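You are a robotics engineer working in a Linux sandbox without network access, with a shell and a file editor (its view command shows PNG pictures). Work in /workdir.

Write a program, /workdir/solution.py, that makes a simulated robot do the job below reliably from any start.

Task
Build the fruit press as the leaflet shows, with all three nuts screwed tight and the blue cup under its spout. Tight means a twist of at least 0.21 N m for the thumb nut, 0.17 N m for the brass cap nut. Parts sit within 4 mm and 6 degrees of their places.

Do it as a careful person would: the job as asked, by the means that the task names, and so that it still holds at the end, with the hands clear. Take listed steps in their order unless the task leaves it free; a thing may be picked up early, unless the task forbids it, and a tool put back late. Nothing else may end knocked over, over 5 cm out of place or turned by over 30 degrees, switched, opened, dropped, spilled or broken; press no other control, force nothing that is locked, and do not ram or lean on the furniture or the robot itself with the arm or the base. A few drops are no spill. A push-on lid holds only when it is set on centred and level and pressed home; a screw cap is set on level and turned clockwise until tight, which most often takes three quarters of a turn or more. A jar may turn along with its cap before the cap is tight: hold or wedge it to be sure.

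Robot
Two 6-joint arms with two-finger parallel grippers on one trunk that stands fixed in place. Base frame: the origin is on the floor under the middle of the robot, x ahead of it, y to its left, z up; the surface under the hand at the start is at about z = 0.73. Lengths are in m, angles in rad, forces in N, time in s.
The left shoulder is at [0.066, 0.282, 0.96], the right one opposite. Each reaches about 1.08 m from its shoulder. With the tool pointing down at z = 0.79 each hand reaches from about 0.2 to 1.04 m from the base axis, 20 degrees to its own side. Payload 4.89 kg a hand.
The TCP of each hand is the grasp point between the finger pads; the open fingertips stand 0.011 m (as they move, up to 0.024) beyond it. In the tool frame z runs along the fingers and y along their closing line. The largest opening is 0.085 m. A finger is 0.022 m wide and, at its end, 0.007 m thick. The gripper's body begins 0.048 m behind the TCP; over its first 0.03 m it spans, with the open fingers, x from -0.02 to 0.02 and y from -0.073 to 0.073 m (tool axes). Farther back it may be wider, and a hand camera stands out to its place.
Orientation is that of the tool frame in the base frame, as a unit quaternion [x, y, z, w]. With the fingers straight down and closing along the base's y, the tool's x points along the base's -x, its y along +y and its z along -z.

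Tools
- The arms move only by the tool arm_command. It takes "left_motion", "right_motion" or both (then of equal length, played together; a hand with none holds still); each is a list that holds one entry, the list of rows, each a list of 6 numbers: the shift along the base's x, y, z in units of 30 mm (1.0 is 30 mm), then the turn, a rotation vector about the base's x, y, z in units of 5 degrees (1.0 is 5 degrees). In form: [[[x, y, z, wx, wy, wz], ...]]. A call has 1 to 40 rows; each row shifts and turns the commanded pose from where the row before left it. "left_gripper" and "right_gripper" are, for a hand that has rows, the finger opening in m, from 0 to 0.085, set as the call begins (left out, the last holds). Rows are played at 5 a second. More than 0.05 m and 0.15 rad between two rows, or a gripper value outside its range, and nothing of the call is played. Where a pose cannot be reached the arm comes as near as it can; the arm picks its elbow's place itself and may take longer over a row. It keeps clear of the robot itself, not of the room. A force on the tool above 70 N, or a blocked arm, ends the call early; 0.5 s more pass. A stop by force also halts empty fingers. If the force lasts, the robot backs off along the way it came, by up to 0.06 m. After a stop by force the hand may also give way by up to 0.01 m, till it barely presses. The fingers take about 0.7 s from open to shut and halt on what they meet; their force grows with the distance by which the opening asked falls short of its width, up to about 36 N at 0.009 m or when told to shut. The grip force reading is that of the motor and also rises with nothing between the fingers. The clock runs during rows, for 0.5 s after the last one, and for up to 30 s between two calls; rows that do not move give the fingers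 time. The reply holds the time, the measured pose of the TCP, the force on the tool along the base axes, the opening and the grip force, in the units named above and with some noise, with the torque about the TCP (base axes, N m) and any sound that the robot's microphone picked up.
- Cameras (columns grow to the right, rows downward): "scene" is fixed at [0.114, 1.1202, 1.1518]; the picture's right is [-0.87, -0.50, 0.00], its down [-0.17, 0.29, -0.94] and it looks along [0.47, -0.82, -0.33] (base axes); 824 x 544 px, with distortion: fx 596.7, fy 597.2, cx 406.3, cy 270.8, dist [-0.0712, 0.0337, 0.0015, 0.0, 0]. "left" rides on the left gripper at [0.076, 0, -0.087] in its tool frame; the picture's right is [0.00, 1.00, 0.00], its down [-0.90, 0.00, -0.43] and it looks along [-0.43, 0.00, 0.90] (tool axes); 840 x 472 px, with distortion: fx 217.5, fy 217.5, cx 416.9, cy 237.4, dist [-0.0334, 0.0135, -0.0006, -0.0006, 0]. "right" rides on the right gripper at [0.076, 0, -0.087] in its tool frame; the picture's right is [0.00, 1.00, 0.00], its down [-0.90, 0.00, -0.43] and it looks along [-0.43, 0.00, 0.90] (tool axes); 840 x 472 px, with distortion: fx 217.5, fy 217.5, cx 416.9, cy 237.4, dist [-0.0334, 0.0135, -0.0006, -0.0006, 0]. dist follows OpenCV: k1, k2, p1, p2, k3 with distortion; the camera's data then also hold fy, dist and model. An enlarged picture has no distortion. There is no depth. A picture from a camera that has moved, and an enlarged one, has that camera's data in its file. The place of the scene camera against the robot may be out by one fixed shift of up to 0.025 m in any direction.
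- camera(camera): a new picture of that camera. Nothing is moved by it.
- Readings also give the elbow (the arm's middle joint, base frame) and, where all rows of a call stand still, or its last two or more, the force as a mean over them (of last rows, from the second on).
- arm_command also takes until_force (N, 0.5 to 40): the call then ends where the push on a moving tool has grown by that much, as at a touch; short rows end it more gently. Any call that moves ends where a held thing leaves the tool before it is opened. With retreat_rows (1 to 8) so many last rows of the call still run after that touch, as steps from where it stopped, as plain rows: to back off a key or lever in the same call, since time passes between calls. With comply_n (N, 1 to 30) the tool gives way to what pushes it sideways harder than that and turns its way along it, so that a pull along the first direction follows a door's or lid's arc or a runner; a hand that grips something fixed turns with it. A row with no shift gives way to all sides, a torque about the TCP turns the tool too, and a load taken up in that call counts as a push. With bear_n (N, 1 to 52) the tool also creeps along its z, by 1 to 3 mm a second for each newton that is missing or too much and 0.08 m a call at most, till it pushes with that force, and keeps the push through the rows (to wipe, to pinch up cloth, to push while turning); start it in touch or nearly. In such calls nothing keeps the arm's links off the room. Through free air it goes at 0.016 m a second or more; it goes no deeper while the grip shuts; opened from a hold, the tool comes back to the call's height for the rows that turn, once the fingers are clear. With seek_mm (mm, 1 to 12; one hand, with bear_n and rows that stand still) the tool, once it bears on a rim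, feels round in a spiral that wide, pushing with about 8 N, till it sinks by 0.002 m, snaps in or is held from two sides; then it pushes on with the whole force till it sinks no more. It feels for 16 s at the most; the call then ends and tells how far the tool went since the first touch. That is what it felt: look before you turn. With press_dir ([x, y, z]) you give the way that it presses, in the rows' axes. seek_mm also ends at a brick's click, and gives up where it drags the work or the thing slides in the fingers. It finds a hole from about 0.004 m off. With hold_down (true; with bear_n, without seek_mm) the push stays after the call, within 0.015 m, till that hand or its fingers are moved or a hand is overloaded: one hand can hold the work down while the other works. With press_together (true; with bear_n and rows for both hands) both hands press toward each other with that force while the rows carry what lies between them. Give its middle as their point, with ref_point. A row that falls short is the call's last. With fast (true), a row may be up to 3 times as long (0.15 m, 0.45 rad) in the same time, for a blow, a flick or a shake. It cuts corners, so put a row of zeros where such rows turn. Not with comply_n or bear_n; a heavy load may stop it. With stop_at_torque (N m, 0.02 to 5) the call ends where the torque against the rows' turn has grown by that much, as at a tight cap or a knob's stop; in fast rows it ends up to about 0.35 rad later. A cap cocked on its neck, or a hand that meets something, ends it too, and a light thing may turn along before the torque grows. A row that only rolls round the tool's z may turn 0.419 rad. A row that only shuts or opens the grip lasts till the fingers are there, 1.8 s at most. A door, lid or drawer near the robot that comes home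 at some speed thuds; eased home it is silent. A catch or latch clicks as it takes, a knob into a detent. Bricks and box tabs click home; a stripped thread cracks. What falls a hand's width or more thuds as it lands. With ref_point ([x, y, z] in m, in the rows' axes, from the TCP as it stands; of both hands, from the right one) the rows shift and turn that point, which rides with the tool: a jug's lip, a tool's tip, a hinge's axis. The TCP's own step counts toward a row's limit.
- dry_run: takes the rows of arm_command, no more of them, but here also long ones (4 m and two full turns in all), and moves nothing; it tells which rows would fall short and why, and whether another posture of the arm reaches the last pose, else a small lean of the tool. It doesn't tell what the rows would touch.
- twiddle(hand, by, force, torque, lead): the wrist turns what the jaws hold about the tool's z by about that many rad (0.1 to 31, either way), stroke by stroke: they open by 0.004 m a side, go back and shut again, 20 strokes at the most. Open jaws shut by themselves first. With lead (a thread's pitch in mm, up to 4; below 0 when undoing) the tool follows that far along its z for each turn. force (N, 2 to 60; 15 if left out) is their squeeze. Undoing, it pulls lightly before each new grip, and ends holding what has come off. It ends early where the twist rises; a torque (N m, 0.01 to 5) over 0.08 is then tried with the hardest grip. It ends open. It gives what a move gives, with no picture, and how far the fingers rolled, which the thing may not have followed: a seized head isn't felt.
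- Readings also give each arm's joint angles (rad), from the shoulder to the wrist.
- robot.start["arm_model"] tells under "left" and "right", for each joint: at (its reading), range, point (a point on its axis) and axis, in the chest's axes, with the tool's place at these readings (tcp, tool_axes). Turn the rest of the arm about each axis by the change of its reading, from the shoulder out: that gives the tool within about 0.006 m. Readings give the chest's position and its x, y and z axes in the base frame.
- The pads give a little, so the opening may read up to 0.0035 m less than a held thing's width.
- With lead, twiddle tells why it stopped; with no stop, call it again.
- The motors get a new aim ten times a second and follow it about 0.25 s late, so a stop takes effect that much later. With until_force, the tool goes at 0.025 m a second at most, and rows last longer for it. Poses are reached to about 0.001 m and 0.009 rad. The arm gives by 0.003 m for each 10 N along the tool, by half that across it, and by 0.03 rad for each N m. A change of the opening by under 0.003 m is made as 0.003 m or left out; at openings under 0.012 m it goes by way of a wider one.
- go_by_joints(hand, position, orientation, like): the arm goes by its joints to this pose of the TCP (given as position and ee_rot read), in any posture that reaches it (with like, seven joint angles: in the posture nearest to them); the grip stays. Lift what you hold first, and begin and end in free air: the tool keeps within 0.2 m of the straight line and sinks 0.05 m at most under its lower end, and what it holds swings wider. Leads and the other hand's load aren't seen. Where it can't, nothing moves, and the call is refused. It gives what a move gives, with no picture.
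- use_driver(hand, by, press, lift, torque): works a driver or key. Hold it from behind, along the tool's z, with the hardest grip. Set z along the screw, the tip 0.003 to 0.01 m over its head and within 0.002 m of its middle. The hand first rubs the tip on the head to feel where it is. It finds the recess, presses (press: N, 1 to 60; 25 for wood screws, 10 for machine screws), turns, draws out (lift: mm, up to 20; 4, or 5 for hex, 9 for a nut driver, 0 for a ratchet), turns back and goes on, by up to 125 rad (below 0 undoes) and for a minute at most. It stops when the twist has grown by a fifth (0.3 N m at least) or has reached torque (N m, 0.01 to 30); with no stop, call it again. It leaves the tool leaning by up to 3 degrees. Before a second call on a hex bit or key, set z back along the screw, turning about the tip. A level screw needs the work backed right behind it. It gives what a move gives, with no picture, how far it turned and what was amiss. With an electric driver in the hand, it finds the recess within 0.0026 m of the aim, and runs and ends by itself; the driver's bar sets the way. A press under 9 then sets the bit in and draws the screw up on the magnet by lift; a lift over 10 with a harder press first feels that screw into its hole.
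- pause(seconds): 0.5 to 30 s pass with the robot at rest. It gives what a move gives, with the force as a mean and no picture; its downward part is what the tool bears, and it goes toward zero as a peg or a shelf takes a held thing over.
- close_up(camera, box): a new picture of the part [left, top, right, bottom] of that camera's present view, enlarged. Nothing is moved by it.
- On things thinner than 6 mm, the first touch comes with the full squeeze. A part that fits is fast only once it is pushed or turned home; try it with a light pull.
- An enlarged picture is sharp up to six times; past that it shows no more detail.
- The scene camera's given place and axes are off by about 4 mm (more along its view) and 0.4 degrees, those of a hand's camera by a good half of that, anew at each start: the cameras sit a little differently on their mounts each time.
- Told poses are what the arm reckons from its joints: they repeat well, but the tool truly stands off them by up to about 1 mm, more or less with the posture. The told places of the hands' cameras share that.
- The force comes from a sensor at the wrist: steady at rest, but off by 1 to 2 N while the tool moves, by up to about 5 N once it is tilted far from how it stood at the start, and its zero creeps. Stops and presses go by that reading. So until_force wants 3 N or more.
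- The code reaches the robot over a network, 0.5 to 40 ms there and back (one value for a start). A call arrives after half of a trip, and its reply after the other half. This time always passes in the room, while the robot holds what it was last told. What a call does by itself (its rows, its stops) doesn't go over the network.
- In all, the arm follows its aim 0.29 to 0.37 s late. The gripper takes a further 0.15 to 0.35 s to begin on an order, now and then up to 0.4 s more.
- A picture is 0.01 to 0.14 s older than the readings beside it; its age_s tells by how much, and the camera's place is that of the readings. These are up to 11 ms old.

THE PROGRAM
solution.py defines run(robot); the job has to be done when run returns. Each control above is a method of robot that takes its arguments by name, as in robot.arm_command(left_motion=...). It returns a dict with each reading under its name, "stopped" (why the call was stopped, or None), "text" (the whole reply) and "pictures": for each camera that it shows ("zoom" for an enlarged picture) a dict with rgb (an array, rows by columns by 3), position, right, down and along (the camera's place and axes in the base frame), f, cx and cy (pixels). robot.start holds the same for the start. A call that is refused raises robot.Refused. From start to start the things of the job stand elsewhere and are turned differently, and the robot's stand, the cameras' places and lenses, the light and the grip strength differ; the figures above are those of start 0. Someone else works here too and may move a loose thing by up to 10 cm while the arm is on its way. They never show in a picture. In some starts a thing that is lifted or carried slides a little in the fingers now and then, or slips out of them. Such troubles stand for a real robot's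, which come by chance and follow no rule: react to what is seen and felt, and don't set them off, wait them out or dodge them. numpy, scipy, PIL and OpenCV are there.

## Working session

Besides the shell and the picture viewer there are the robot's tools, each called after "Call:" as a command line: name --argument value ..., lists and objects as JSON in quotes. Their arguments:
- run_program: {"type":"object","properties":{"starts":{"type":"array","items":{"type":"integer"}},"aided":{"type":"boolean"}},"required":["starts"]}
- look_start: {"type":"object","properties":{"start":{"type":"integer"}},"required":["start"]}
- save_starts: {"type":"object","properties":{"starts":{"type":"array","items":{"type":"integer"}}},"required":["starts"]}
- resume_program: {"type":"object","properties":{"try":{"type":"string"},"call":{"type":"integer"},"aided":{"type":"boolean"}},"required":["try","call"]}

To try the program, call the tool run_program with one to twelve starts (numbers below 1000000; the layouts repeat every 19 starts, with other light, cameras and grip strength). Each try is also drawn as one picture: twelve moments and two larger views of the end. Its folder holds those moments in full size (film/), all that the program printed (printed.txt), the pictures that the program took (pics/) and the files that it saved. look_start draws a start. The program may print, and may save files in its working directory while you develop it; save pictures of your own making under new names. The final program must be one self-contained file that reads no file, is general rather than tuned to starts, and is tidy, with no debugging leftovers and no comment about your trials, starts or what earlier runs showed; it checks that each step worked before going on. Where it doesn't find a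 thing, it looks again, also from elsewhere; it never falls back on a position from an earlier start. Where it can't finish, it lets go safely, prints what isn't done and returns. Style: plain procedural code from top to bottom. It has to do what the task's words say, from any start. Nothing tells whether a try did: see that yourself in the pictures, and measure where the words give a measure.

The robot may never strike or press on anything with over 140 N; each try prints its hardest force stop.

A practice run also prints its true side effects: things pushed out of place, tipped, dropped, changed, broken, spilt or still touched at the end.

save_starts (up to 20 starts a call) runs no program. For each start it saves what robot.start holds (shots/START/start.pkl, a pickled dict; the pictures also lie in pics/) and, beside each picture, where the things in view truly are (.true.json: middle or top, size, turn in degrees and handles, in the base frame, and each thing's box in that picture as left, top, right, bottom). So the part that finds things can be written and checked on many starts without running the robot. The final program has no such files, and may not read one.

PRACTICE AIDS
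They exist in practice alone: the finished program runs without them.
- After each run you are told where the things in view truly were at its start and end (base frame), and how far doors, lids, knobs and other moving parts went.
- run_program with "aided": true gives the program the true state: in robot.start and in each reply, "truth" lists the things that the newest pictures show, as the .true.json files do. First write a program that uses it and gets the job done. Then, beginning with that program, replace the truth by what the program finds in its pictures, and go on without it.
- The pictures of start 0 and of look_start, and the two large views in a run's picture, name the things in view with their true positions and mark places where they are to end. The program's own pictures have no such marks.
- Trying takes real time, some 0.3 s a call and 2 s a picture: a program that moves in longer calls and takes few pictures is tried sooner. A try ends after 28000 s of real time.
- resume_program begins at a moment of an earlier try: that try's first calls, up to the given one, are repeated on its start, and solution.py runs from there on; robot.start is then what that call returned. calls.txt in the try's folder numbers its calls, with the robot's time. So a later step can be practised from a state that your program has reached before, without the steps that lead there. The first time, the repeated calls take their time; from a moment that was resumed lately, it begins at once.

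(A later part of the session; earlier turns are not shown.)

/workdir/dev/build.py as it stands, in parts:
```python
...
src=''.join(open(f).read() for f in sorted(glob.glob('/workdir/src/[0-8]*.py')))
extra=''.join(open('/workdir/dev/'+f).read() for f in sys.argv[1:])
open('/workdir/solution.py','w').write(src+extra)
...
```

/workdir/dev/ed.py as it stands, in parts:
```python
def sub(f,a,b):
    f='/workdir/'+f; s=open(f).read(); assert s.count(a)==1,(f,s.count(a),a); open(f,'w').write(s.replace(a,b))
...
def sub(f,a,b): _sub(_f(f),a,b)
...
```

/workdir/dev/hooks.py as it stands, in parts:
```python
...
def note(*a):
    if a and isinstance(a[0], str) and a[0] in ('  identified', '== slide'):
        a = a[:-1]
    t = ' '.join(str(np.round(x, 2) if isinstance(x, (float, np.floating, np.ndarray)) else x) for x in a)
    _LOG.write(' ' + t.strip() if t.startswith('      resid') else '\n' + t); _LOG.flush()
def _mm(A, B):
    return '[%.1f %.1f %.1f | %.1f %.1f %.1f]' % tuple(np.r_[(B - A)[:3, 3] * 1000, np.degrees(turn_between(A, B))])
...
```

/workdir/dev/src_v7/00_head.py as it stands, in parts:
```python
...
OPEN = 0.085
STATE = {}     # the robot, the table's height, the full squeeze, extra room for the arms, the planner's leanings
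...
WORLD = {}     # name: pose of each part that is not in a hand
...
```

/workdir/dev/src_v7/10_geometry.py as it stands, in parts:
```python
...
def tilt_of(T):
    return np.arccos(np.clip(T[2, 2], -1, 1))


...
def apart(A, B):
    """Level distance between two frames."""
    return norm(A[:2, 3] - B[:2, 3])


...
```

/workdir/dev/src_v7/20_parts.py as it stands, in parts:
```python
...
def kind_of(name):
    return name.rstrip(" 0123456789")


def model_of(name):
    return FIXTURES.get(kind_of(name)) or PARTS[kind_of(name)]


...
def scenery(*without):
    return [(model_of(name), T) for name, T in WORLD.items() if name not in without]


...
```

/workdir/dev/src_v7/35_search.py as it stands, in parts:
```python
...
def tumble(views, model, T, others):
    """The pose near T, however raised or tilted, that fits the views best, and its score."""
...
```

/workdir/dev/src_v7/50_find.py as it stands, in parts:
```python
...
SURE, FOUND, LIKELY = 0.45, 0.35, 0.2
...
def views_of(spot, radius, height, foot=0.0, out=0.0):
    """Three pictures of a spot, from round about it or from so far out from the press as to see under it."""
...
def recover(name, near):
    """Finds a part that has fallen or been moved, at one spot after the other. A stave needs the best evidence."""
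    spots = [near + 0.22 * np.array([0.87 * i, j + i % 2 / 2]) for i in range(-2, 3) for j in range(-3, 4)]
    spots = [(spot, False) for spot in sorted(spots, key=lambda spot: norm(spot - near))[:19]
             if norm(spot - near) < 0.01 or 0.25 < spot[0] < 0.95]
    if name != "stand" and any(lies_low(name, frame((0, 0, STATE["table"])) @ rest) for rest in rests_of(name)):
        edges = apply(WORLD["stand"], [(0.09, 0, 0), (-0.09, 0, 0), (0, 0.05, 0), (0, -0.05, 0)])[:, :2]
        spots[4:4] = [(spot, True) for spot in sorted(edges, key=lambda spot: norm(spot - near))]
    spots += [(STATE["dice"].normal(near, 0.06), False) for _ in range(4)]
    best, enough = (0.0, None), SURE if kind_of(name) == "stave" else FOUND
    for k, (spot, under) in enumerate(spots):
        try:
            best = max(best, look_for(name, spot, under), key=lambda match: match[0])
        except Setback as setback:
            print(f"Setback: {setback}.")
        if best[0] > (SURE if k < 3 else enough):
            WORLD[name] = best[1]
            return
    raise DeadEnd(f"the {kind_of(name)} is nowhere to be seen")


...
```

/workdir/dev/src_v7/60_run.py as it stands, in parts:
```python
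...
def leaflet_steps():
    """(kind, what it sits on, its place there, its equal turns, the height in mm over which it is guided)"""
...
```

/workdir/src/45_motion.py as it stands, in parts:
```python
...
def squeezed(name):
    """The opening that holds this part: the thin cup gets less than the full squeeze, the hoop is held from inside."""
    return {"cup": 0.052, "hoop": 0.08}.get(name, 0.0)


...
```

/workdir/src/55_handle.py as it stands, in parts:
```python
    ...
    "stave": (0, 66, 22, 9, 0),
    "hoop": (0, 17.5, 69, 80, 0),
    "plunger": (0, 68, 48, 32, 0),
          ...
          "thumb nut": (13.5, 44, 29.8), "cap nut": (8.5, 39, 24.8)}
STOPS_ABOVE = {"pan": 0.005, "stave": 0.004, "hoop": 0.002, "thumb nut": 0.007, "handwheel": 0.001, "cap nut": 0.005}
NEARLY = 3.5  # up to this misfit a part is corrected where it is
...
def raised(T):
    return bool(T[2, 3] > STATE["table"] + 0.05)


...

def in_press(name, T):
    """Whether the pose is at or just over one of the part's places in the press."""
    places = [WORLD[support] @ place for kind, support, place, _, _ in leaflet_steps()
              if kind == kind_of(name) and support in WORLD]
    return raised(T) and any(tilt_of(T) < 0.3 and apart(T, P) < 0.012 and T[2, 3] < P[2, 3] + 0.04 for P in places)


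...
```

```bash
cd /workdir; cat src/40_room.py; cat runs/063_start63/log.txt | cut -c1-220 | head -90
```

```text
# ---------------------------------------------------------------- room for the arms

DOWN = np.diag([-1.0, 1.0, -1.0, 1.0])
MAP_CELL, MAP_CORNER, MAP_SIZE = 0.002, np.array([0.0, -0.8]), (600, 900)
UPPER_ARM, FOREARM, LINK_RADIUS = 0.425, 0.392, 0.064
BALL = lathe([(np.sin(a), -np.cos(a)) for a in (0.15, 0.4, 0.65, 0.9, 1.15, 1.5)], sides=17)


def cells(points):
    """Rows and columns of these points on the maps."""
    column, row = np.clip(np.round((points[:, :2] - MAP_CORNER) / MAP_CELL), 0, np.subtract(MAP_SIZE, 1)).T
    return row.astype(np.int32), column.astype(np.int32)


def disc(radius):
    return cv2.getStructuringElement(cv2.MORPH_ELLIPSE, (2 * round(radius / MAP_CELL) + 1,) * 2)


def height_map(margin, *without, ground=False):
    """The top of everything that is known, widened by margin; with ground, only of what reaches down to the table."""
    things = tuple((name, T.tobytes()) for name, T in WORLD.items() if name not in without)
    return drawn_map(things, STATE["table"], margin, ground)


@lru_cache(12)
def drawn_map(things, table, margin, ground):
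    heights = np.full(MAP_SIZE[::-1], table, np.float32)
    solids = [apply(np.frombuffer(T).reshape(4, 4), solid) for name, T in things for solid in model_of(name)["solids"]]
    for corners in sorted(solids, key=lambda c: c[:, 2].max()):
        if not ground or corners[:, 2].min() < table + 0.05:
            cv2.fillConvexPoly(heights, cv2.convexHull(np.c_[cells(corners)[::-1]]), float(corners[:, 2].max()))
    return cv2.dilate(heights, disc(margin))


@lru_cache(None)
def hand_points(width_mm):
    """Points all over the surface of the gripper and its camera, in the tool frame."""
    points = []
    for model in (hand_shape(width_mm), CAMERA_BODY):
        for corners, planes in zip(model["solids"], model["bodies"]):
            axes = [np.linspace(a, b, int((b - a) / 0.005) + 2) for a, b in zip(corners.min(0), corners.max(0))]
            grid = np.stack(np.meshgrid(*axes), -1).reshape(-1, 3)
            depth = -(grid @ planes[:, :3].T + planes[:, 3]).max(1)
            points += [corners, grid[(depth > -1e-6) & (depth < 0.003)]]
    return np.vstack(points)


def heading(hand, point):
    """The direction of the arm's plane while its wrist is over this point."""
    d = point[:2] - BASE[hand][:2]
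    return np.arctan2(d[1], d[0]) + SIDE[hand] * np.arcsin(min(1, 0.134 / norm(d)))


def posture(hand, T):
    """The tool's lean (a rotation vector) and roll, both against the arm's heading."""
    M = frame(yaw=-heading(hand, T[:3, 3] - 0.242 * T[:3, 2])) @ T @ DOWN
    return turn_between(frame(yaw=yaw_of(M)), M), yaw_of(M)


def arm_points(hand, T, spare=0.003):
    """Points on the underside of wrist and forearm, or None if the pose is not within reach with this to spare."""
    centre = T[:3, 3] - 0.242 * T[:3, 2]
    ahead, left, up = frame(yaw=heading(hand, centre))[:3, :3].T
    axis = np.cross(T[:3, 2], left)
    inner = centre - 0.1 * axis / norm(axis)
    outer = inner + 0.127 * SIDE[hand] * left
    r, h = (outer - BASE[hand]) @ ahead, (outer - BASE[hand]) @ up
    span = np.hypot(r, h)
    lean, roll = posture(hand, T)
    if not 0.16 < span < UPPER_ARM + FOREARM - spare or abs(roll) > 2.9 - norm(lean) / 2:
        return None
    if any(norm((T[:3, 3] - base)[:2]) < (0.23 if side == hand else 0.34) for side, base in BASE.items()):
        return None
    rise = np.arctan2(h, r) + np.arccos((UPPER_ARM ** 2 + span ** 2 - FOREARM ** 2) / (2 * UPPER_ARM * span))
    elbow = BASE[hand] + UPPER_ARM * (np.cos(rise) * ahead + np.sin(rise) * up)
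    line = np.vstack([np.linspace(centre, inner, 8), np.linspace(inner, outer, 10)]
                     + [np.linspace(outer, elbow, 28) + out * SIDE[hand] * left for out in (-0.01, 0.02)])
    return (line[:, None] + BALL * (LINK_RADIUS + STATE["wary"])).reshape(-1, 3)


def headroom(hand, T, width, heights, load=None, ground=None):
    """The least height of arm, hand and load (name, pose in the tool) over the map; -inf if out of reach.

    With a ground map, that one counts for what is lower than the stand's plate."""
    arm = arm_points(hand, T)
    if arm is None:
        return -np.inf
    points = [arm, apply(T, hand_points(round(width * 1000)))]
    if load:
        points.append(apply(T @ load[1], np.vstack([model_of(load[0])[key] for key in ("points", "corners")])))
    points = np.vstack(points)
    tops = heights[cells(points)]
    if ground is not None:
        tops = np.where(points[:, 2] < STATE["table"] + UNDERSIDE / 1000 - 0.004, ground[cells(points)], tops)
    return (points[:, 2] - tops).min()


def poses_between(hand, start, goal):
    """Poses along the straight line, with the roll kept inside the wrist's range."""
    (lean0, roll0), (lean1, roll1) = posture(hand, start), posture(hand, goal)
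    wrist0, wrist1 = (T[:3, 3] - 0.242 * T[:3, 2] for T in (start, goal))
    turn = abs(roll1 - roll0 + heading(hand, wrist1) - heading(hand, wrist0)) + norm(lean1 - lean0)
    count = int(max(apart(start, goal) / 0.035, turn / 0.125)) + 1
    return [frame(start[:3, 3] + s * (goal - start)[:3, 3], heading(hand, wrist0 + s * (wrist1 - wrist0)))
            @ twist(np.r_[0, 0, 0, lean0 + s * (lean1 - lean0)]) @ frame(yaw=roll0 + s * (roll1 - roll0)) @ DOWN
            for s in np.linspace(0, 1, count + 1)]


def route(hand, start, goal, width, load=None, margins=(0.024, 0.018, 0.012)):
    """Poses that rise from start, pass over everything and end straight above goal; None if there are none."""
    line = poses_between(hand, start, goal)
    for margin in margins:
        heights = height_map(margin)
        lifts = np.zeros(len(line))
        for _ in range(2):
            lifts += [np.clip(1.5 * margin - 0.011 - headroom(hand, shifted(T, dz=dz), width, heights, load), 0, 1)
                      for T, dz in zip(line, lifts)]
        least = lifts + [T[2, 3] for T in line]
        z = np.minimum(np.maximum.accumulate(least), np.maximum.accumulate(least[::-1])[::-1])
        z = np.maximum(z, np.maximum(np.r_[z[1:], 0], np.r_[0, z[:-1]]))
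        choices = [[shifted(T, dz=height - T[2, 3]) for height in np.linspace(high, low, 6)]
                   for T, high, low in zip(line, z, least)]
        poses = [next((T for T in choice if arm_points(hand, T) is not None), None) for choice in choices]
        if all(T is not None for T in poses):
            return poses
    return None

STEP 13 after call 307 real 0
---- rep 0
== hoop left call 307 rolls -0.02 -0.16
    #308 521s arm l n=20  [0.5461, 0.4942, 0.8398] F [0.1, 0.4, 1.5] w 0.0215 0.1 
    #309 522s arm l n=2 {'left_gripper': 0.069} [0.5461, 0.4942, 0.8398] F [0.7, 0.5, 1.6] w 0.0694 0.2 
    #311 524s arm l n=7  [0.5647, 0.427, 0.7897] F [0.6, 0.0, 1.3] w 0.0694 0.0 
  measured hoop [0.1 0.1 0.0 | 0.2 0.0 -0.0] 0.57 z 5.05
  levelled [0.0 0.1 0.1 | 0.0 0.0 -0.0] 0.57
    #313 526s arm l n=2  [0.5649, 0.4271, 0.773] F [0.3, 0.0, 1.5] w 0.0694 0.1 
    #314 527s arm l n=4 {'until_force': 4} [0.5651, 0.4268, 0.7654] F [0.2, 0.0, 3.8] w 0.0694 0.4 
  at grip [0.1 -0.4 0.5 | -0.3 0.7 -0.3]
    #315 529s arm l n=2 {'left_gripper': 0.08} [0.5648, 0.4269, 0.7644] F [0.5, 0.4, 0.0] w 0.0803 0.1 
    #316 530s arm l n=5  [0.5647, 0.4269, 0.7947] F [0.1, 0.2, -1.0] w 0.0803 0.1 
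    #317 535s arm l n=19  [0.6154, 0.2012, 0.9521] F [0.5, 0.5, -0.4] w 0.0803 0.1 
  hold [-0.2 -0.1 2.0 | -0.1 -0.4 0.0] 0.74 0.74 0.75
  support stand [-0.6 -0.5 0.0 | 0.0 0.0 -0.1] 0.65
    #321 537s arm l n=2  [0.6145, 0.2006, 0.9372] F [0.4, 0.4, 0.1] w 0.0803 0.0 
    #322 538s arm l n=2  [0.6145, 0.2005, 0.9289] F [0.7, 0.1, 0.0] w 0.0803 0.0 
    #323 540s arm l n=11 {'until_force': 10} [0.6157, 0.2005, 0.9116] F [1.0, 0.8, 0.7] w 0.0803 0.0 stopped in row 9 (left hand): TOUCH
  down [0.8 -0.2 3.2 | -0.1 0.6 -0.0]
    #324 542s arm l n=2 {'left_gripper': 0.069} [0.6147, 0.2008, 0.9118] F [0.2, 0.2, 0.7] w 0.069 0.0 
    #325 543s arm l n=4  [0.6147, 0.2006, 0.936] F [0.5, 0.2, 0.5] w 0.069 0.0 
    #327 545s arm l n=8  [0.6366, 0.2676, 0.9857] F [0.4, 0.2, 1.5] w 0.069 0.1 
  measured hoop [2.6 0.4 0.3 | 0.0 0.1 0.0] 0.69 z 151.27
  levelled [2.6 0.4 0.2 | 0.0 0.0 -0.0] 0.69
  misfit hoop 0.66
    #329 548s arm l n=8  [0.6172, 0.2004, 0.9361] F [0.6, 0.4, 1.4] w 0.069 0.1 
    #330 549s arm l n=2  [0.6175, 0.2015, 0.9184] F [0.5, 0.3, 1.7] w 0.069 0.2 
    #331 550s arm l n=4 {'until_force': 4} [0.6172, 0.2005, 0.9117] F [0.4, -0.1, 2.1] w 0.069 0.1 
  at grip [-0.0 -0.4 0.6 | 0.0 0.9 -0.5]
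    #332 552s arm l n=2 {'left_gripper': 0.08} [0.6169, 0.2006, 0.9105] F [0.4, 0.1, -0.1] w 0.08 0.1 
    #333 553s arm l n=2  [0.6173, 0.2007, 0.9128] F [0.5, 0.1, -0.4] w 0.08 0.1 
    #334 554s arm l n=4 {'until_force': 10} [0.6142, 0.2005, 0.9118] F [0.7, 0.5, -0.2] w 0.08 0.0 
    #335 556s arm l n=5 {'until_force': 10} [0.6155, 0.2006, 0.9078] F [2.3, 0.7, 7.5] w 0.0811 0.9 
  down [1.2 -0.0 -2.5 | 0.1 0.6 -0.4]
    #336 558s arm l n=2 {'left_gripper': 0.069} [0.6156, 0.2, 0.9109] F [0.6, 0.4, 1.9] w 0.0679 0.3 stopped in row 2 (left hand): the held thing left the tool
    #337 559s arm l n=4  [0.6157, 0.1999, 0.9357] F [0.2, 0.3, 0.4] w 0.0679 0.0 
    #339 562s arm l n=9  [0.6195, 0.2701, 1.0338] F [0.0, 0.0, 1.1] w 0.0679 0.1 
  measured hoop [1.7 1.4 0.4 | -0.4 0.2 -0.0] 0.74 z 151.39
  levelled [1.7 1.4 0.3 | 0.0 0.0 0.0] 0.72
  misfit hoop 0.57
truth placed H [1. 2. 0.] tilt 0 [0.881, 0.901] 49.4/1 49.6/1 50.3/0 50.8/0 50.0/0 50.2/0 49.6/0 50.3/0 49.4/0 49.0/0
    #342 565s arm l n=9  [0.6168, 0.2016, 0.9349] F [0.7, 0.6, 1.2] w 0.0679 0.0 
    #343 566s arm l n=2  [0.6165, 0.2017, 0.9181] F [-0.1, 0.4, 2.3] w 0.0679 0.0 
    #344 567s arm l n=4 {'until_force': 4} [0.6165, 0.2018, 0.912] F [0.8, 0.6, 3.6] w 0.0683 0.4 
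  at grip [0.1 -0.2 1.2 | 0.2 -0.0 0.1]
    #345 568s arm l n=2 {'left_gripper': 0.08} [0.6166, 0.2017, 0.9106] F [0.4, 0.2, 0.0] w 0.08 0.0 
    #346 571s arm l n=9  [0.6162, 0.2023, 0.9407] F [0.3, -0.1, -1.0] w 0.08 0.0 
truth lifted H [ 2.  2. 31.] tilt 1 [0.912, 0.933] 48.6/1! 50.6/0 50.3/0 50.8/0 50.0/0 50.2/0 49.6/0 50.3/0 49.4/0 50.0/0
    #348 576s arm l n=20  [0.5649, 0.4275, 0.8101] F [0.7, 0.4, 1.1] w 0.0803 0.0 
  hold [0.6 -0.2 0.5 | 0.0 -0.1 -0.0] 0.05 0.05 0.06
SETBACK the hoop is not in the fingers any more call 349
    #350 579s arm l n=12  [0.6096, 0.4278, 1.0305] F [0.2, 0.3, 0.8] w 0.0803 0.0 
    #351 580s arm l n=2 {'left_gripper': 0.085} [0.6096, 0.4278, 1.0304] F [0.0, 0.2, 0.5] w 0.085 0.0 
    #353 582s arm l n=7  [0.5795, 0.5179, 1.03] F [0.5, 0.4, 1.2] w 0.085 0.0 
    #355 585s arm l n=10  [0.5796, 0.338, 1.0297] F [0.2, 1.2, 1.3] w 0.085 0.1 
    #357 608s arm l n=9  [0.5382, 0.3938, 0.8964] F [0.3, 0.7, 1.8] w 0.085 0.1 
    #359 610s arm l n=7  [0.5079, 0.4836, 0.8967] F [0.2, 0.2, 1.0] w 0.085 0.1 
    #361 613s arm l n=10  [0.5079, 0.3038, 0.8967] F [0.2, 1.0, 1.1] w 0.085 0.0 
  identified hoop 0.53 t2 0.33 t178 0.00 t14
  found again hoop [492.67 393.48 737.47] 2.31
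---- rep 1
== hoop left call 362 rolls -0.02 -0.16
    #363 630s arm l n=2 {'left_gripper': 0.069} [0.5079, 0.3038, 0.8967] F [0.2, 0.7, 0.8] w 0.069 0.0 
    #364 632s arm l n=9  [0.475, 0.4621, 0.8391] F [0.3, 0.8, 0.7] w 0.069 0.0 
    #366 634s arm l n=7  [0.4927, 0.3945, 0.792] F [0.2, 0.6, 1.0] w 0.069 0.0 
  measured hoop [0.0 0.1 0.0 | 0.0 0.1 -0.0] 0.61 z 7.52
    #368 636s arm l n=2  [0.4928, 0.3943, 0.775] F [0.3, 0.9, 1.5] w 0.069 0.1 
    #369 637s arm l n=4 {'until_force': 4} [0.4931, 0.3951, 0.768] F [0.0, 1.0, 3.7] w 0.069 0.0 
  at grip [0.3 0.3 0.7 | 0.1 -0.2 0.1]
    #370 638s arm l n=2 {'left_gripper': 0.08} [0.4931, 0.395, 0.7666] F [-0.1, 0.4, 0.3] w 0.08 0.0 
    #371 640s arm l n=5  [0.4933, 0.3952, 0.7967] F [0.5, 0.4, -1.0] w 0.08 0.1 
    #372 644s arm l n=17  [0.6152, 0.2002, 0.9514] F [0.5, 0.9, 0.0] w 0.08 0.2 
  hold [-0.1 -0.2 1.1 | -0.4 -1.1 -0.0] 0.69 0.69 0.69
  support stand [0.2 0.0 0.0 | 0.0 0.0 0.0] 0.64
    #376 646s arm l n=2  [0.6155, 0.2009, 0.9378] F [0.0, 0.4, 0.0] w 0.08 0.0 
    #377 647s arm l n=2  [0.6155, 0.2007, 0.9304] F [0.4, 0.5, 0.1] w 0.08 0.1 
    #378 650s arm l n=12 {'until_force': 10} [0.6165, 0.1996, 0.9127] F [0.8, 0.8, 4.5] w 0.0819 1.1 stopped in row 11 (left hand): TOUCH
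  down [0.6 -1.0 3.7 | -0.6 -0.3 0.1]
    #379 651s arm l n=2 {'left_gripper': 0.069} [0.6164, 0.2, 0.9112] F [0.1, 1.0, 1.3] w 0.069 0.1 
    #380 652s arm l n=4  [0.616, 0.1999, 0.9357] F [0.6, 0.4, 0.6] w 0.069 0.1 
    #382 655s arm l n=7  [0.6379, 0.2665, 0.9857] F [0.3, 0.5, 1.1] w 0.069 0.0 
  measured hoop [-0.8 3.4 2.2 | -1.2 -1.6 0.0] 0.68 z 153.19
  misfit hoop 1.09
    #384 657s arm l n=8  [0.613, 0.2045, 0.9374] F [0.9, 0.5, 1.3] w 0.069 0.0 
    #385 658s arm l n=2  [0.6131, 0.2045, 0.9199] F [0.1, 0.6, 1.4] w 0.069 0.1 
    #386 660s arm l n=4 {'until_force': 4} [0.6128, 0.2046, 0.9132] F [0.0, 0.5, 1.6] w 0.069 0.2 
  at grip [-0.4 -0.1 0.2 | -0.1 -0.2 -0.2]
    #387 661s arm l n=2 {'left_gripper': 0.08} [0.6128, 0.2047, 0.9127] F [0.5, 0.9, 0.3] w 0.08 0.0 
```

```bash
cd /workdir; cat runs/063_start63/log.txt | cut -c1-200 | sed -n '90,220p' | grep -v "^    #.*n=[0-9]*  \[" 
```

```text
    #387 661s arm l n=2 {'left_gripper': 0.08} [0.6128, 0.2047, 0.9127] F [0.5, 0.9, 0.3] w 0.08 0.0 
    #389 664s arm l n=4 {'until_force': 10} [0.6148, 0.201, 0.9126] F [0.0, 1.7, -0.1] w 0.08 0.0 
    #390 666s arm l n=5 {'until_force': 10} [0.6141, 0.2006, 0.9105] F [-0.7, 1.3, 5.3] w 0.0776 0.1 stopped in row 5 (left hand): TOUCH
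  down [-0.3 -0.0 -0.0 | -0.0 -0.7 -0.1]
    #391 667s arm l n=2 {'left_gripper': 0.069} [0.6148, 0.2005, 0.9126] F [0.8, 0.6, 7.4] w 0.0679 2.2 
  measured hoop [-1.0 3.3 1.1 | -1.1 -0.3 0.0] 0.77 z 152.11
  misfit hoop 0.95
    #398 676s arm l n=4 {'until_force': 4} [0.6139, 0.2048, 0.9125] F [0.9, -0.6, 2.9] w 0.0675 0.0 
  at grip [0.2 0.3 0.6 | 0.1 -0.6 0.1]
    #399 678s arm l n=2 {'left_gripper': 0.08} [0.6139, 0.2046, 0.9111] F [0.5, 1.1, 0.0] w 0.0803 0.1 
    #401 680s arm l n=4 {'until_force': 10} [0.6158, 0.2005, 0.9116] F [0.5, 1.1, 1.0] w 0.0803 0.1 
    #402 682s arm l n=5 {'until_force': 10} [0.6154, 0.201, 0.91] F [-0.3, 1.4, 4.6] w 0.0776 0.0 stopped in row 5 (left hand): TOUCH
  down [0.4 0.4 0.0 | 0.2 -0.6 -0.1]
    #403 683s arm l n=2 {'left_gripper': 0.069} [0.6151, 0.2006, 0.9114] F [-0.4, 1.0, 7.6] w 0.0694 1.1 
  measured hoop [0.1 1.6 0.5 | -0.2 -0.3 0.0] 0.76 z 151.48
  levelled [0.1 1.7 0.6 | 0.0 0.0 -0.0] 0.74
  misfit hoop 0.44
truth placed H [0. 2. 0.] tilt 0 [0.881, 0.901] 50.0/0 49.3/1 48.4/3 49.4/1 50.0/0 50.2/0 49.6/0 49.6/1 227.2/90! 49.4/0
    #411 692s arm l n=4 {'until_force': 4} [0.6146, 0.2026, 0.9115] F [-0.2, 0.8, 4.6] w 0.069 0.8 
  at grip [-0.3 0.3 0.7 | 0.0 -0.7 0.2]
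    #412 694s arm l n=2 {'left_gripper': 0.08} [0.6146, 0.2024, 0.9099] F [0.4, 0.3, -0.2] w 0.08 0.2 
truth lifted H [ 0.  2. 31.] tilt 3 [0.908, 0.936] 50.0/0 50.3/0 50.3/0 50.8/0 48.0/3! 50.2/0 49.6/0 49.6/0 227.2/90! 49.4/0
  hold [1.3 0.6 2.0 | -0.2 0.7 -0.0] 0.04 0.09 0.09
SETBACK the hoop is not in the fingers any more call 416
    #418 705s arm l n=2 {'left_gripper': 0.085} [0.5378, 0.3943, 1.0297] F [0.1, 0.6, 0.4] w 0.085 0.1 
  identified hoop 0.49 t43 0.31 t137 0.16 t142
  found again hoop [510.5  400.39 776.62] 42.84
---- rep 2
== hoop left call 429 rolls 0.09 -0.16
    #430 756s arm l n=2 {'left_gripper': 0.069} [0.5189, 0.3078, 0.8959] F [0.2, 1.0, 1.3] w 0.069 0.1 
  measured hoop [-0.2 0.1 0.1 | -0.0 0.2 0.0] 0.68 z 46.73
    #436 764s arm l n=4 {'until_force': 4} [0.4914, 0.3925, 0.7987] F [1.1, 2.2, 5.0] w 0.069 0.5 
  at grip [-0.3 -0.2 0.0 | 0.3 -0.7 -0.0]
    #437 765s arm l n=2 {'left_gripper': 0.08} [0.4916, 0.3928, 0.7981] F [1.1, 2.1, 3.3] w 0.08 0.1 
  hold [-1.2 0.2 1.3 | 0.4 1.2 0.0] 0.76 0.77 0.77
  support stand [-0.1 0.3 0.0 | 0.0 0.0 -0.0] 0.65
    #445 777s arm l n=12 {'until_force': 10} [0.6148, 0.2016, 0.9142] F [0.9, 0.9, 1.0] w 0.0757 0.1 stopped in row 9 (left hand): TOUCH
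  down [-0.0 0.5 5.0 | -0.2 -0.5 -0.0]
  hold [-2.5 1.3 0.9 | 0.2 0.6 0.0] 0.08 0.15 0.18
SETBACK the hoop is not in the fingers any more call 447
    #449 782s arm l n=2 {'left_gripper': 0.085} [0.66, 0.2018, 1.03] F [0.6, 0.5, 0.6] w 0.085 0.2 
    #457 814s arm r n=2 {'right_gripper': 0.085} [0.6597, -0.0181, 1.03] F [-0.1, 0.2, 0.5] w 0.085 0.1 
```

```bash
cd /workdir; cat src/30_vision.py src/35_search.py
```

```text
# ---------------------------------------------------------------- fitting shapes to pictures

NUDGES = [twist(1e-5 * axis) for axis in np.eye(6)]
FAR, NEAR = (0.008, 0.005, 0.003, 0.0015, 0.0008, 0.0005), (0.003, 0.0015, 0.0008, 0.0005)


def camera_of(view):
    return view["told"] @ MOUNT[view["hand"]]


def pixels(view, camera, points):
    q = (points - camera[:3, 3]) @ camera[:3, :3]
    depth = np.maximum(q[..., 2], 1e-3)
    x, y = q[..., 0] / depth, q[..., 1] / depth
    if "dist" in view:
        k1, k2, p1, p2 = view["dist"][:4]
        r2 = np.minimum(x * x + y * y, 6.0)
        gain = 1 + k1 * r2 + k2 * r2 * r2
        x, y = x * gain + 2 * p1 * x * y + p2 * (r2 + 2 * x * x), y * gain + p1 * (r2 + 2 * y * y) + 2 * p2 * x * y
    return np.stack([view["cx"] + view["f"] * x, view["cy"] + view.get("fy", view["f"]) * y], -1)


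def outer_edges(model, eye):
    """Which of the model's edge points are on an outline or a crease for an eye at this place in its frame."""
    rays = (eye - model["points"]) / norm(eye - model["points"], axis=1)[:, None]
    f1, f2, along = ((rays * model[key]).sum(1) for key in ("n1", "n2", "tangents"))
    crease = (model["n1"] * model["n2"]).sum(1) < 0.85
    drawn = ((f1 * f2 < 0) | ((f1 > 0) & (f2 > 0) & crease)) & (np.abs(along) < 0.95)
    drawn[drawn] = ~hidden((model["points"] + 1e-4 * (model["n1"] + model["n2"]))[drawn], eye, model)
    return drawn


def visible_edges(view, model, T, others):
    """Indices of the model's edge points that this view should show."""
    camera, points = camera_of(view), apply(T, model["points"] + 1e-4 * (model["n1"] + model["n2"]))
    foot = np.clip(points[:, 2].min(initial=1), STATE["table"], STATE["table"] + TRAY_TOP)
    drawn = outer_edges(model, apply(inv(T), camera[:3, 3])) & (points[:, 2] > foot + 0.003)
    uv = pixels(view, camera, points)
    rows, columns = view["rgb"].shape[:2]
    index = np.flatnonzero(drawn & (uv > 5).all(1) & (uv < (columns - 6, rows - 6)).all(1))
    index = index[view["fresh"][uv[index, 1].astype(int), uv[index, 0].astype(int)] > 0]
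    for other, W in list(others) + view["fingers"]:
        local = apply(inv(W), np.vstack([points[index], camera[:3, 3]]))
        index = index[~hidden(local[:-1], local[-1], other)]
    return index


def without_known(view, things):
    """The view with the edges that these things account for masked out."""
    camera, fresh = camera_of(view), view["fresh"].copy()
    for k, (model, T) in enumerate(things):
        index = visible_edges(view, model, T, things[:k] + things[k + 1:])
        for point, along in zip(apply(T, model["points"][index]), 0.003 * model["tangents"][index] @ T[:3, :3].T):
            a, b = pixels(view, camera, np.array([point - along, point + along])).round().astype(int).tolist()
            cv2.line(fresh, a, b, 0, 2 + int(0.002 * view["f"] / ((point - camera[:3, 3]) @ camera[:3, 2])))
    return dict(view, fresh=fresh, fields={})


def edge_candidates(view, uv, normals, step):
    """The strongest colour edges along each normal: their offsets in pixels and their weights."""
    blur = round(max(0.8, 0.6 * step) * 2) / 2
    if blur not in view["blurred"]:
        view["blurred"][blur] = cv2.GaussianBlur(view["rgb"].astype(np.float32), (0, 0), blur)
    offsets = np.arange(-15, 16) * step
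    profile = 0
    for side in (-2.0, 0.0, 2.0):
        line = uv[:, None] + offsets[None, :, None] * normals[:, None] + side * (normals[:, ::-1] * (1, -1))[:, None]
        profile = profile + cv2.remap(view["blurred"][blur], line.astype(np.float32), None, cv2.INTER_LINEAR,
                                      borderMode=cv2.BORDER_REPLICATE) / 3
    change = profile[:, 2:] - profile[:, :-2]
    slope = norm(change - 0.5 * change.mean(2, keepdims=True), axis=2) / (profile[:, 1:-1].mean(2) + 60)
    before, here, after = slope[:, :-2], slope[:, 1:-1], slope[:, 2:]
    peaks = np.where((here > before) & (here >= after), here, 0)
    exact = offsets[2:-2] + step * 0.5 * (after - before) / np.maximum(2 * here - before - after, 1e-9)
    best = np.argsort(-peaks, axis=1)[:, :4]
    strength = np.take_along_axis(peaks, best, 1)
    weights = strength ** 3 / (strength ** 3 + 0.03 ** 3) * np.sqrt(strength / (strength[:, :1] + 1e-9))
    return np.where(strength > 0, np.take_along_axis(exact, best, 1), 0), weights


def measure_edges(view, points, tangents, reach):
    """Looks for edges within reach (m) across these world points."""
    camera = camera_of(view)
    uv = pixels(view, camera, points)
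    along = pixels(view, camera, points + 1e-4 * tangents) - uv
    normals = along[:, ::-1] * (1, -1) / (norm(along, axis=1)[:, None] + 1e-12)
    scale = view["f"] / np.median((points - camera[:3, 3]) @ camera[:3, 2])
    step = max(0.6, reach * scale / 12)
    return (uv, normals, step, scale) + edge_candidates(view, uv, normals, step)


def solve_edges(jacobian, offsets, weights, widths, prior, x):
    """The step that lays the most points on edges, each point choosing softly among its candidates."""
    dx = np.zeros(len(x))
    for shrink in (1.0, 1.0, 0.7, 0.7, 0.5, 0.5, 0.35, 0.35):
        width = np.maximum(widths * shrink, 0.9)[:, None]
        w = weights * np.exp(-0.5 * ((offsets - (jacobian @ dx)[:, None]) / width) ** 2)
        w = w / (w.sum(1, keepdims=True) + 0.25) / width ** 2
        H = (jacobian * w.sum(1)[:, None]).T @ jacobian + np.diag(prior ** -2.0)
        dx = np.linalg.solve(H, jacobian.T @ (w * offsets).sum(1) - x / prior ** 2)
    return dx


def fit_all(views, things, slack, reaches, others=(), mount=None, pivot=np.eye(4)):
    """Adjusts the poses of things, a list of (model, pose), and with mount that hand's camera too.

    slack gives how far a pose may move along and about the axes of pivot, a frame in the thing's own.
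    Returns the poses and their scores."""
    count = 6 * len(things)
    prior = np.maximum(np.r_[np.tile(slack, len(things)), [0.002] * 3 + [0.004] * 3], 1e-7)
    x = np.zeros(count + 6)
    first_mount = MOUNT[mount] if mount else None
    poses = [T for _, T in things]
    for reach in reaches:
        blocks = []
        for view in views:
            camera = camera_of(view)
            for k, (model, _) in enumerate(things):
                T = poses[k]
                rest = [(m, W) for j, ((m, _), W) in enumerate(zip(things, poses)) if j != k]
                index = visible_edges(view, model, T, list(others) + rest)
                if len(index) < 6:
                    continue
                P = model["points"][index]
                uv, normals, step, _, offsets, weights = measure_edges(
                    view, apply(T, P), model["tangents"][index] @ T[:3, :3].T, reach)
                J = np.zeros((len(P), len(x)))
                for i, nudge in enumerate(NUDGES):
                    if slack[i]:
                        moved = apply(T @ pivot @ nudge @ inv(pivot), P)
                        J[:, 6 * k + i] = ((pixels(view, camera, moved) - uv) * normals).sum(1) / 1e-5
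                    if mount:
                        J[:, count + i] = ((pixels(view, camera @ nudge, apply(T, P)) - uv) * normals).sum(1) / 1e-5
                blocks.append((J, offsets, weights, np.full(len(P), 5 * step if step > 0.6 else 2.0)))
        if not blocks:
            return poses, [0.0] * len(things)
        x += solve_edges(*map(np.concatenate, zip(*blocks)), prior, x)
        poses = [T @ pivot @ twist(x[6 * k:6 * k + 6]) @ inv(pivot) for k, (_, T) in enumerate(things)]
        if mount:
            MOUNT[mount] = first_mount @ twist(x[count:])
    placed = [(model, T) for (model, _), T in zip(things, poses)]
    return poses, [score(views, *placed[k], list(others) + placed[:k] + placed[k + 1:]) for k in range(len(placed))]


def fit(views, model, T, slack, reaches, others=(), pivot=np.eye(4)):
    slack = np.multiply(slack, [1, 1, 1, 1, 1, model["symmetry"] > 0])
    poses, scores = fit_all(views, [(model, T)], slack, reaches, others, pivot=pivot)
    return poses[0], scores[0]


def score(views, model, T, others=()):
    """The share of the model's visible edge points that lie on an edge in the pictures."""
    hits = [np.zeros(0)]
    for view in views:
        index = visible_edges(view, model, T, others)
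        if len(index) >= 6:
            _, _, _, scale, offsets, weights = measure_edges(
                view, apply(T, model["points"][index]), model["tangents"][index] @ T[:3, :3].T, 0)
            hits.append((weights * np.exp(-0.5 * (offsets / max(1.0, 0.0003 * scale)) ** 2)).max(1))
    hits = np.concatenate(hits)
    return hits.sum() / (len(hits) + 5)


# ---------------------------------------------------------------- searching pictures for parts

def coloured(rgb, colour):
    """How well each pixel has this colour, from 0 to 1."""
    r, g, b = np.moveaxis(np.log(rgb + 6.0), -1, 0)
    warm, yellow = r - g, g - b

    def above(value, limit, softness):
        return np.clip((value - limit) / softness + 0.5, 0, 1)

    grey = above(0.27, np.abs(warm), 0.1) * above(0.3, np.abs(yellow), 0.1)
    dark = grey * above(np.log(0.6 * np.percentile(rgb.max(-1), 90) + 6), np.maximum(r, b), 0.25)
    red = above(warm, 0.62, 0.15)
    return {"red": red, "dark": dark, "red or dark": np.maximum(red, dark), "grey": grey * (1 - 0.7 * dark),
            "blue": above(b - r, 0.45, 0.2), "brass": above(yellow - warm, 0.36, 0.16),
            "wood": above(r - b, 0.35, 0.15) * (1 - red)}[colour]


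def top_view(view, middle, z, radius, cell):
    """The picture and its mask as they would lie on the level z; rows run along y and columns along x."""
    steps = np.arange(-int(radius / cell), int(radius / cell) + 1) * cell
    x, y = np.meshgrid(middle[0] + steps, middle[1] + steps)
    uv = pixels(view, camera_of(view), np.stack([x, y, x * 0 + z], -1)).astype(np.float32)
    rgb = cv2.remap(cv2.GaussianBlur(view["rgb"].astype(np.float32), (0, 0), 0.7), uv, None, cv2.INTER_LINEAR,
                    borderMode=cv2.BORDER_REPLICATE)
    return rgb * BALANCE[view["hand"]], x, y, cv2.remap(view["fresh"], uv, None, cv2.INTER_NEAREST)


def edge_field(rgb):
    """Edge directions as doubled angles, with a strength that saturates."""
    smooth = cv2.GaussianBlur(rgb, (0, 0), 0.8)
    gx, gy = (cv2.Sobel(smooth, -1, dx, 1 - dx) / (8 * smooth.mean(2, keepdims=True) + 480) for dx in (1, 0))
    c, s = (gx * gx - gy * gy).sum(2), 2 * (gx * gy).sum(2)
    strength = np.hypot(c, s) + 0.025 ** 2
    return c / strength, s / strength


def outline_template(model, T, cell):
    """The outline and the filled area of a part from above, as correlation kernels.

    Of an upright part only the outline at its level counts; of a fallen one every direction counts alike."""
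    P, t = apply(T, model["points"]), model["tangents"] @ T[:3, :3].T
    solids = [apply(T, corners) for corners in model["solids"]]
    if tilt_of(T) < 0.01:
        upward = (model["n1"] + model["n2"])[:, 2] > -0.01
        keep = (np.abs(P[:, 2] - model["level"]) < 0.0045) & (np.abs(t[:, 2]) < 0.3) & upward
        solids = [Q for Q in solids if abs(Q[:, 2].max() - model["level"]) < 0.0045]
    else:
        keep = outer_edges(model, apply(inv(T), (0, 0, 10))) & (np.abs(t[:, 2]) < 0.7)
    half = int(np.abs(np.vstack(solids + [P[keep]])[:, :2]).max() / cell) + 3
    column, row = (np.round(P[keep, :2] / cell).astype(int) + half).T
    angle = 2 * np.arctan2(t[keep, 0], -t[keep, 1])
    weights = 1 / np.exp(3 * (tilt_of(T) >= 0.01) * np.cos(angle - angle[:, None])).sum(1)
    kernels = np.zeros((3, 2 * half + 1, 2 * half + 1), np.float32)
    np.add.at(kernels[0], (row, column), np.cos(angle) * weights / weights.sum())
    np.add.at(kernels[1], (row, column), np.sin(angle) * weights / weights.sum())
    for Q in solids:
        cv2.fillConvexPoly(kernels[2], cv2.convexHull(np.round(Q[:, :2] / cell).astype(np.int32) + half), 1)
    kernels[2] /= kernels[2].sum()
    return kernels


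def search(view, model, middle, radius, foot, count, rest=np.eye(4)):
    """The likeliest poses, with their values, of a part that rests on the height foot within radius of middle."""
    corners = apply(rest, model["corners"])
    level = model["level"] if tilt_of(rest) < 0.01 else 0.6 * corners[:, 2].max()
    symmetry = model["symmetry"] if abs(rest[2, 2]) > 0.99 else 1
    size = norm(corners[:, :2], axis=1).max()
    cell = 0.001 if size < 0.03 else 0.0015 if size < 0.07 else 0.002
    rgb, x, y, fresh = top_view(view, middle, foot + level, radius + size, cell)
    fields = [field * fresh for field in edge_field(rgb)] + [coloured(rgb, model["colour"]).astype(np.float32)]
    steps = int(2 * np.pi / symmetry * size / cell / 2.5) + 1 if symmetry else 1
    best, best_yaw = np.full(x.shape, -1.0), np.zeros(x.shape)
    for yaw in np.arange(steps) * 2 * np.pi / max(symmetry, 1) / steps:
        c, s, fill = (cv2.filter2D(f, -1, k, borderType=cv2.BORDER_CONSTANT)
                      for f, k in zip(fields, outline_template(model, frame(yaw=yaw) @ rest, cell)))
        value = (c + s + 0.2) * np.clip(fill / 0.7, 0, 1)
        best_yaw[value > best] = yaw
        best = np.maximum(best, value)
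    best[np.hypot(x - middle[0], y - middle[1]) > radius] = -1
    found = []
    while len(found) < count and best.max() > 0.3:
        peak = np.unravel_index(best.argmax(), best.shape)
        found.append((frame((x[peak], y[peak], foot), best_yaw[peak]) @ rest, best[peak]))
        best[np.hypot(x - x[peak], y - y[peak]) < max(0.012, size / 4)] = -1
    return found


def likeliest(views, model, T, moves, others, cell=0.001):
    """The pose T @ move whose edges lie best on those in the pictures, blurred to this cell size."""
    poses = T @ np.array(moves)
    turn = poses[:, :3, :3].transpose(0, 2, 1)
    value = np.zeros(len(poses))
    for view in views:
        camera = camera_of(view)
        index = visible_edges(view, model, T, others)
        index = index[::len(index) // 300 + 1]
        if len(index) >= 6:
            points = model["points"][index] @ turn + poses[:, None, :3, 3]
            uv = pixels(view, camera, points)
            along = pixels(view, camera, points + 1e-4 * model["tangents"][index] @ turn) - uv
            angle = 2 * np.arctan2(along[..., 0], -along[..., 1])
            zoom = round(min(1, norm(points[0].mean(0) - camera[:3, 3]) / view["f"] / cell), 2)
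            if zoom not in view["fields"]:
                rgb, fresh = (cv2.resize(np.float32(view[key]), None, fx=zoom, fy=zoom, interpolation=cv2.INTER_AREA)
                              for key in ("rgb", "fresh"))
                view["fields"][zoom] = [field * fresh for field in edge_field(rgb)]
            c, s = (cv2.remap(field, ((uv + 0.5) * zoom - 0.5).astype(np.float32), None, cv2.INTER_LINEAR)
                    for field in view["fields"][zoom])
            value += (c * np.cos(angle) + s * np.sin(angle)).sum(1)
    return poses[value.argmax()] if value.any() else T


def jolts(model, scale, count):
    """No move, then a scatter of small ones about the part's middle."""
    middle = frame(model["points"].mean(0))
    size = norm(model["corners"] - middle[:3, 3], axis=1).max()
    spread = np.r_[[0.004] * 3, np.multiply(min(0.005 / size, 0.25), (1, 1, model["symmetry"] > 0))]
    steps = np.random.default_rng(round(100 * scale)).normal(0, scale * spread, (count, 6))
    return [np.eye(4)] + [middle @ twist(x) @ inv(middle) for x in steps]


def polish(views, model, T, others, scales):
    """The best fit, with its score, that is reached from T by jolts of these sizes."""
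    middle, slack = frame(model["points"].mean(0)), (0.004, 0.004, 0.004, 0.1, 0.1, 0.1)
    for scale in scales:
        T, quality = max((fit(views, model, T @ jolt, slack, NEAR[:3], others, middle)
                          for jolt in jolts(model, scale, 8 * (scale > 0))), key=lambda result: result[1])
    return T, quality


def tumble(views, model, T, others):
    """The pose near T, however raised or tilted, that fits the views best, and its score."""
    middle = frame(model["points"].mean(0))
    ray = camera_of(views[0])[:3, 3] - (T @ middle)[:3, 3]
    tilts = [middle @ twist((0, 0, 0, *T[:3, :3].T @ (a, b, 0))) @ inv(middle)
             for a in np.arange(-3, 4) * 0.13 for b in np.arange(-3, 4) * 0.13]
    lifts = [inv(T) @ frame(ray / norm(ray) * lift) @ T for lift in np.arange(-0.008, 0.05, 0.004)]
    scales = (2.2, 1.8, 1.4, 1, 0.7, 0.4) if np.ptp(model["corners"], axis=0).max() > 0.14 else (1, 0.7, 0.4)
    T = likeliest(views, model, T, [lift @ tilt for lift in lifts for tilt in tilts], (), 0.0025 * scales[0])
    for scale in scales:
        T = likeliest(views, model, T, jolts(model, scale, 500), others, 0.0025 * scale)
    return polish(views, model, T, others, [0])


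def turns(count):
    return [frame(yaw=2 * np.pi * k / count) for k in range(count)]


def nearby(model):
    """Level moves of up to 12 mm and 16 degrees."""
    steps = np.arange(-12, 13, 2)
    angles = {0: [0], 1: range(-16, 17, 2)}.get(model["symmetry"], range(-6, 7, 2))
    return [at(x, y, 0, a) for x in steps for y in steps for a in angles]
```

```bash
cd /workdir; cat dev/ed.py dev/build.py dev/clean.py; cat > /tmp/e1.py <<'EOF'
import sys; sys.path.insert(0,'/workdir/dev')
from ed import *
sub('55_handle','"hoop": (0, 17.5, 69, 80, 0),','"hoop": (0, 19.5, 69, 85, 0),')
sub('55_handle','"hoop": 0.002,','"hoop": 0.012,')
sub('45_motion','{"cup": 0.052, "hoop": 0.08}','{"cup": 0.052, "hoop": OPEN}')
sub('55_handle','''def in_press(name, T):
    """Whether the pose is at or just over one of the part's places in the press."""
    places = [WORLD[support] @ place for kind, support, place, _, _ in leaflet_steps()
              if kind == kind_of(name) and support in WORLD]
    return raised(T) and any(tilt_of(T) < 0.3 and apart(T, P) < 0.012 and T[2, 3] < P[2, 3] + 0.04 for P in places)
''','''def places_of(name):
    return [WORLD[support] @ place for kind, support, place, _, _ in leaflet_steps()
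            if kind == kind_of(name) and support in WORLD]


def in_press(name, T):
    """Whether the pose is at or just over one of the part's places in the press."""
    return raised(T) and tilt_of(T) < 0.3 and any(
        apart(T, place) < 0.012 and T[2, 3] < place[2, 3] + 0.04 for place in places_of(name))
''')
sub('50_find','''    """Finds a part that has fallen or been moved, at one spot after the other. A stave needs the best evidence."""
''','''    """Finds a part that has fallen or been moved, at one spot after the other. A stave needs the best evidence."""
    for place in places_of(name):
        foot = place[2, 3] - STATE["table"]
        if foot > 0.13 and norm(place[:2, 3] - near) < 0.02:
            views = views_of(near, norm(model_of(name)["corners"], axis=1).max(), 0.12, foot)
            T, quality = tumble(views, model_of(name), place, scenery(name))
            note("  on its place?", name, _mm(place, T), quality)
            if quality > SURE:
                WORLD[name] = T
                return
''')
EOF
python /tmp/e1.py
```

```text
def sub(f,a,b):
    f='/workdir/'+f; s=open(f).read(); assert s.count(a)==1,(f,s.count(a),a); open(f,'w').write(s.replace(a,b))
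def cut(f,start,end,new):
    f='/workdir/'+f; s=open(f).read(); i=s.index(start); j=s.index(end,i+1) if end else len(s); open(f,'w').write(s[:i]+new+s[j:])
import glob as _g
_sub,_cut=sub,cut
def _f(f): return f if '/' in f else 'src/'+_g.glob('/workdir/src/'+f+'*')[0].split('/')[-1]
def sub(f,a,b): _sub(_f(f),a,b)
def cut(f,s,e,n): _cut(_f(f),s,e,n)
import sys,glob
src=''.join(open(f).read() for f in sorted(glob.glob('/workdir/src/[0-8]*.py')))
extra=''.join(open('/workdir/dev/'+f).read() for f in sys.argv[1:])
open('/workdir/solution.py','w').write(src+extra)
compile(src+extra,'solution.py','exec'); print(len(src.split('\n')),'lines')
import glob,re,ast
src=''.join(open(f).read() for f in sorted(glob.glob('/workdir/src/[0-8]*.py')))
lines=[l for l in src.split('\n') if not l.strip().startswith(('note(','keep('))]
out='\n'.join(lines).rstrip()+'\n'
open('/workdir/solution.py','w').write(out); compile(out,'solution.py','exec')
print(len(lines),'lines; long:',[i+1 for i,l in enumerate(lines) if len(l)>120])
```

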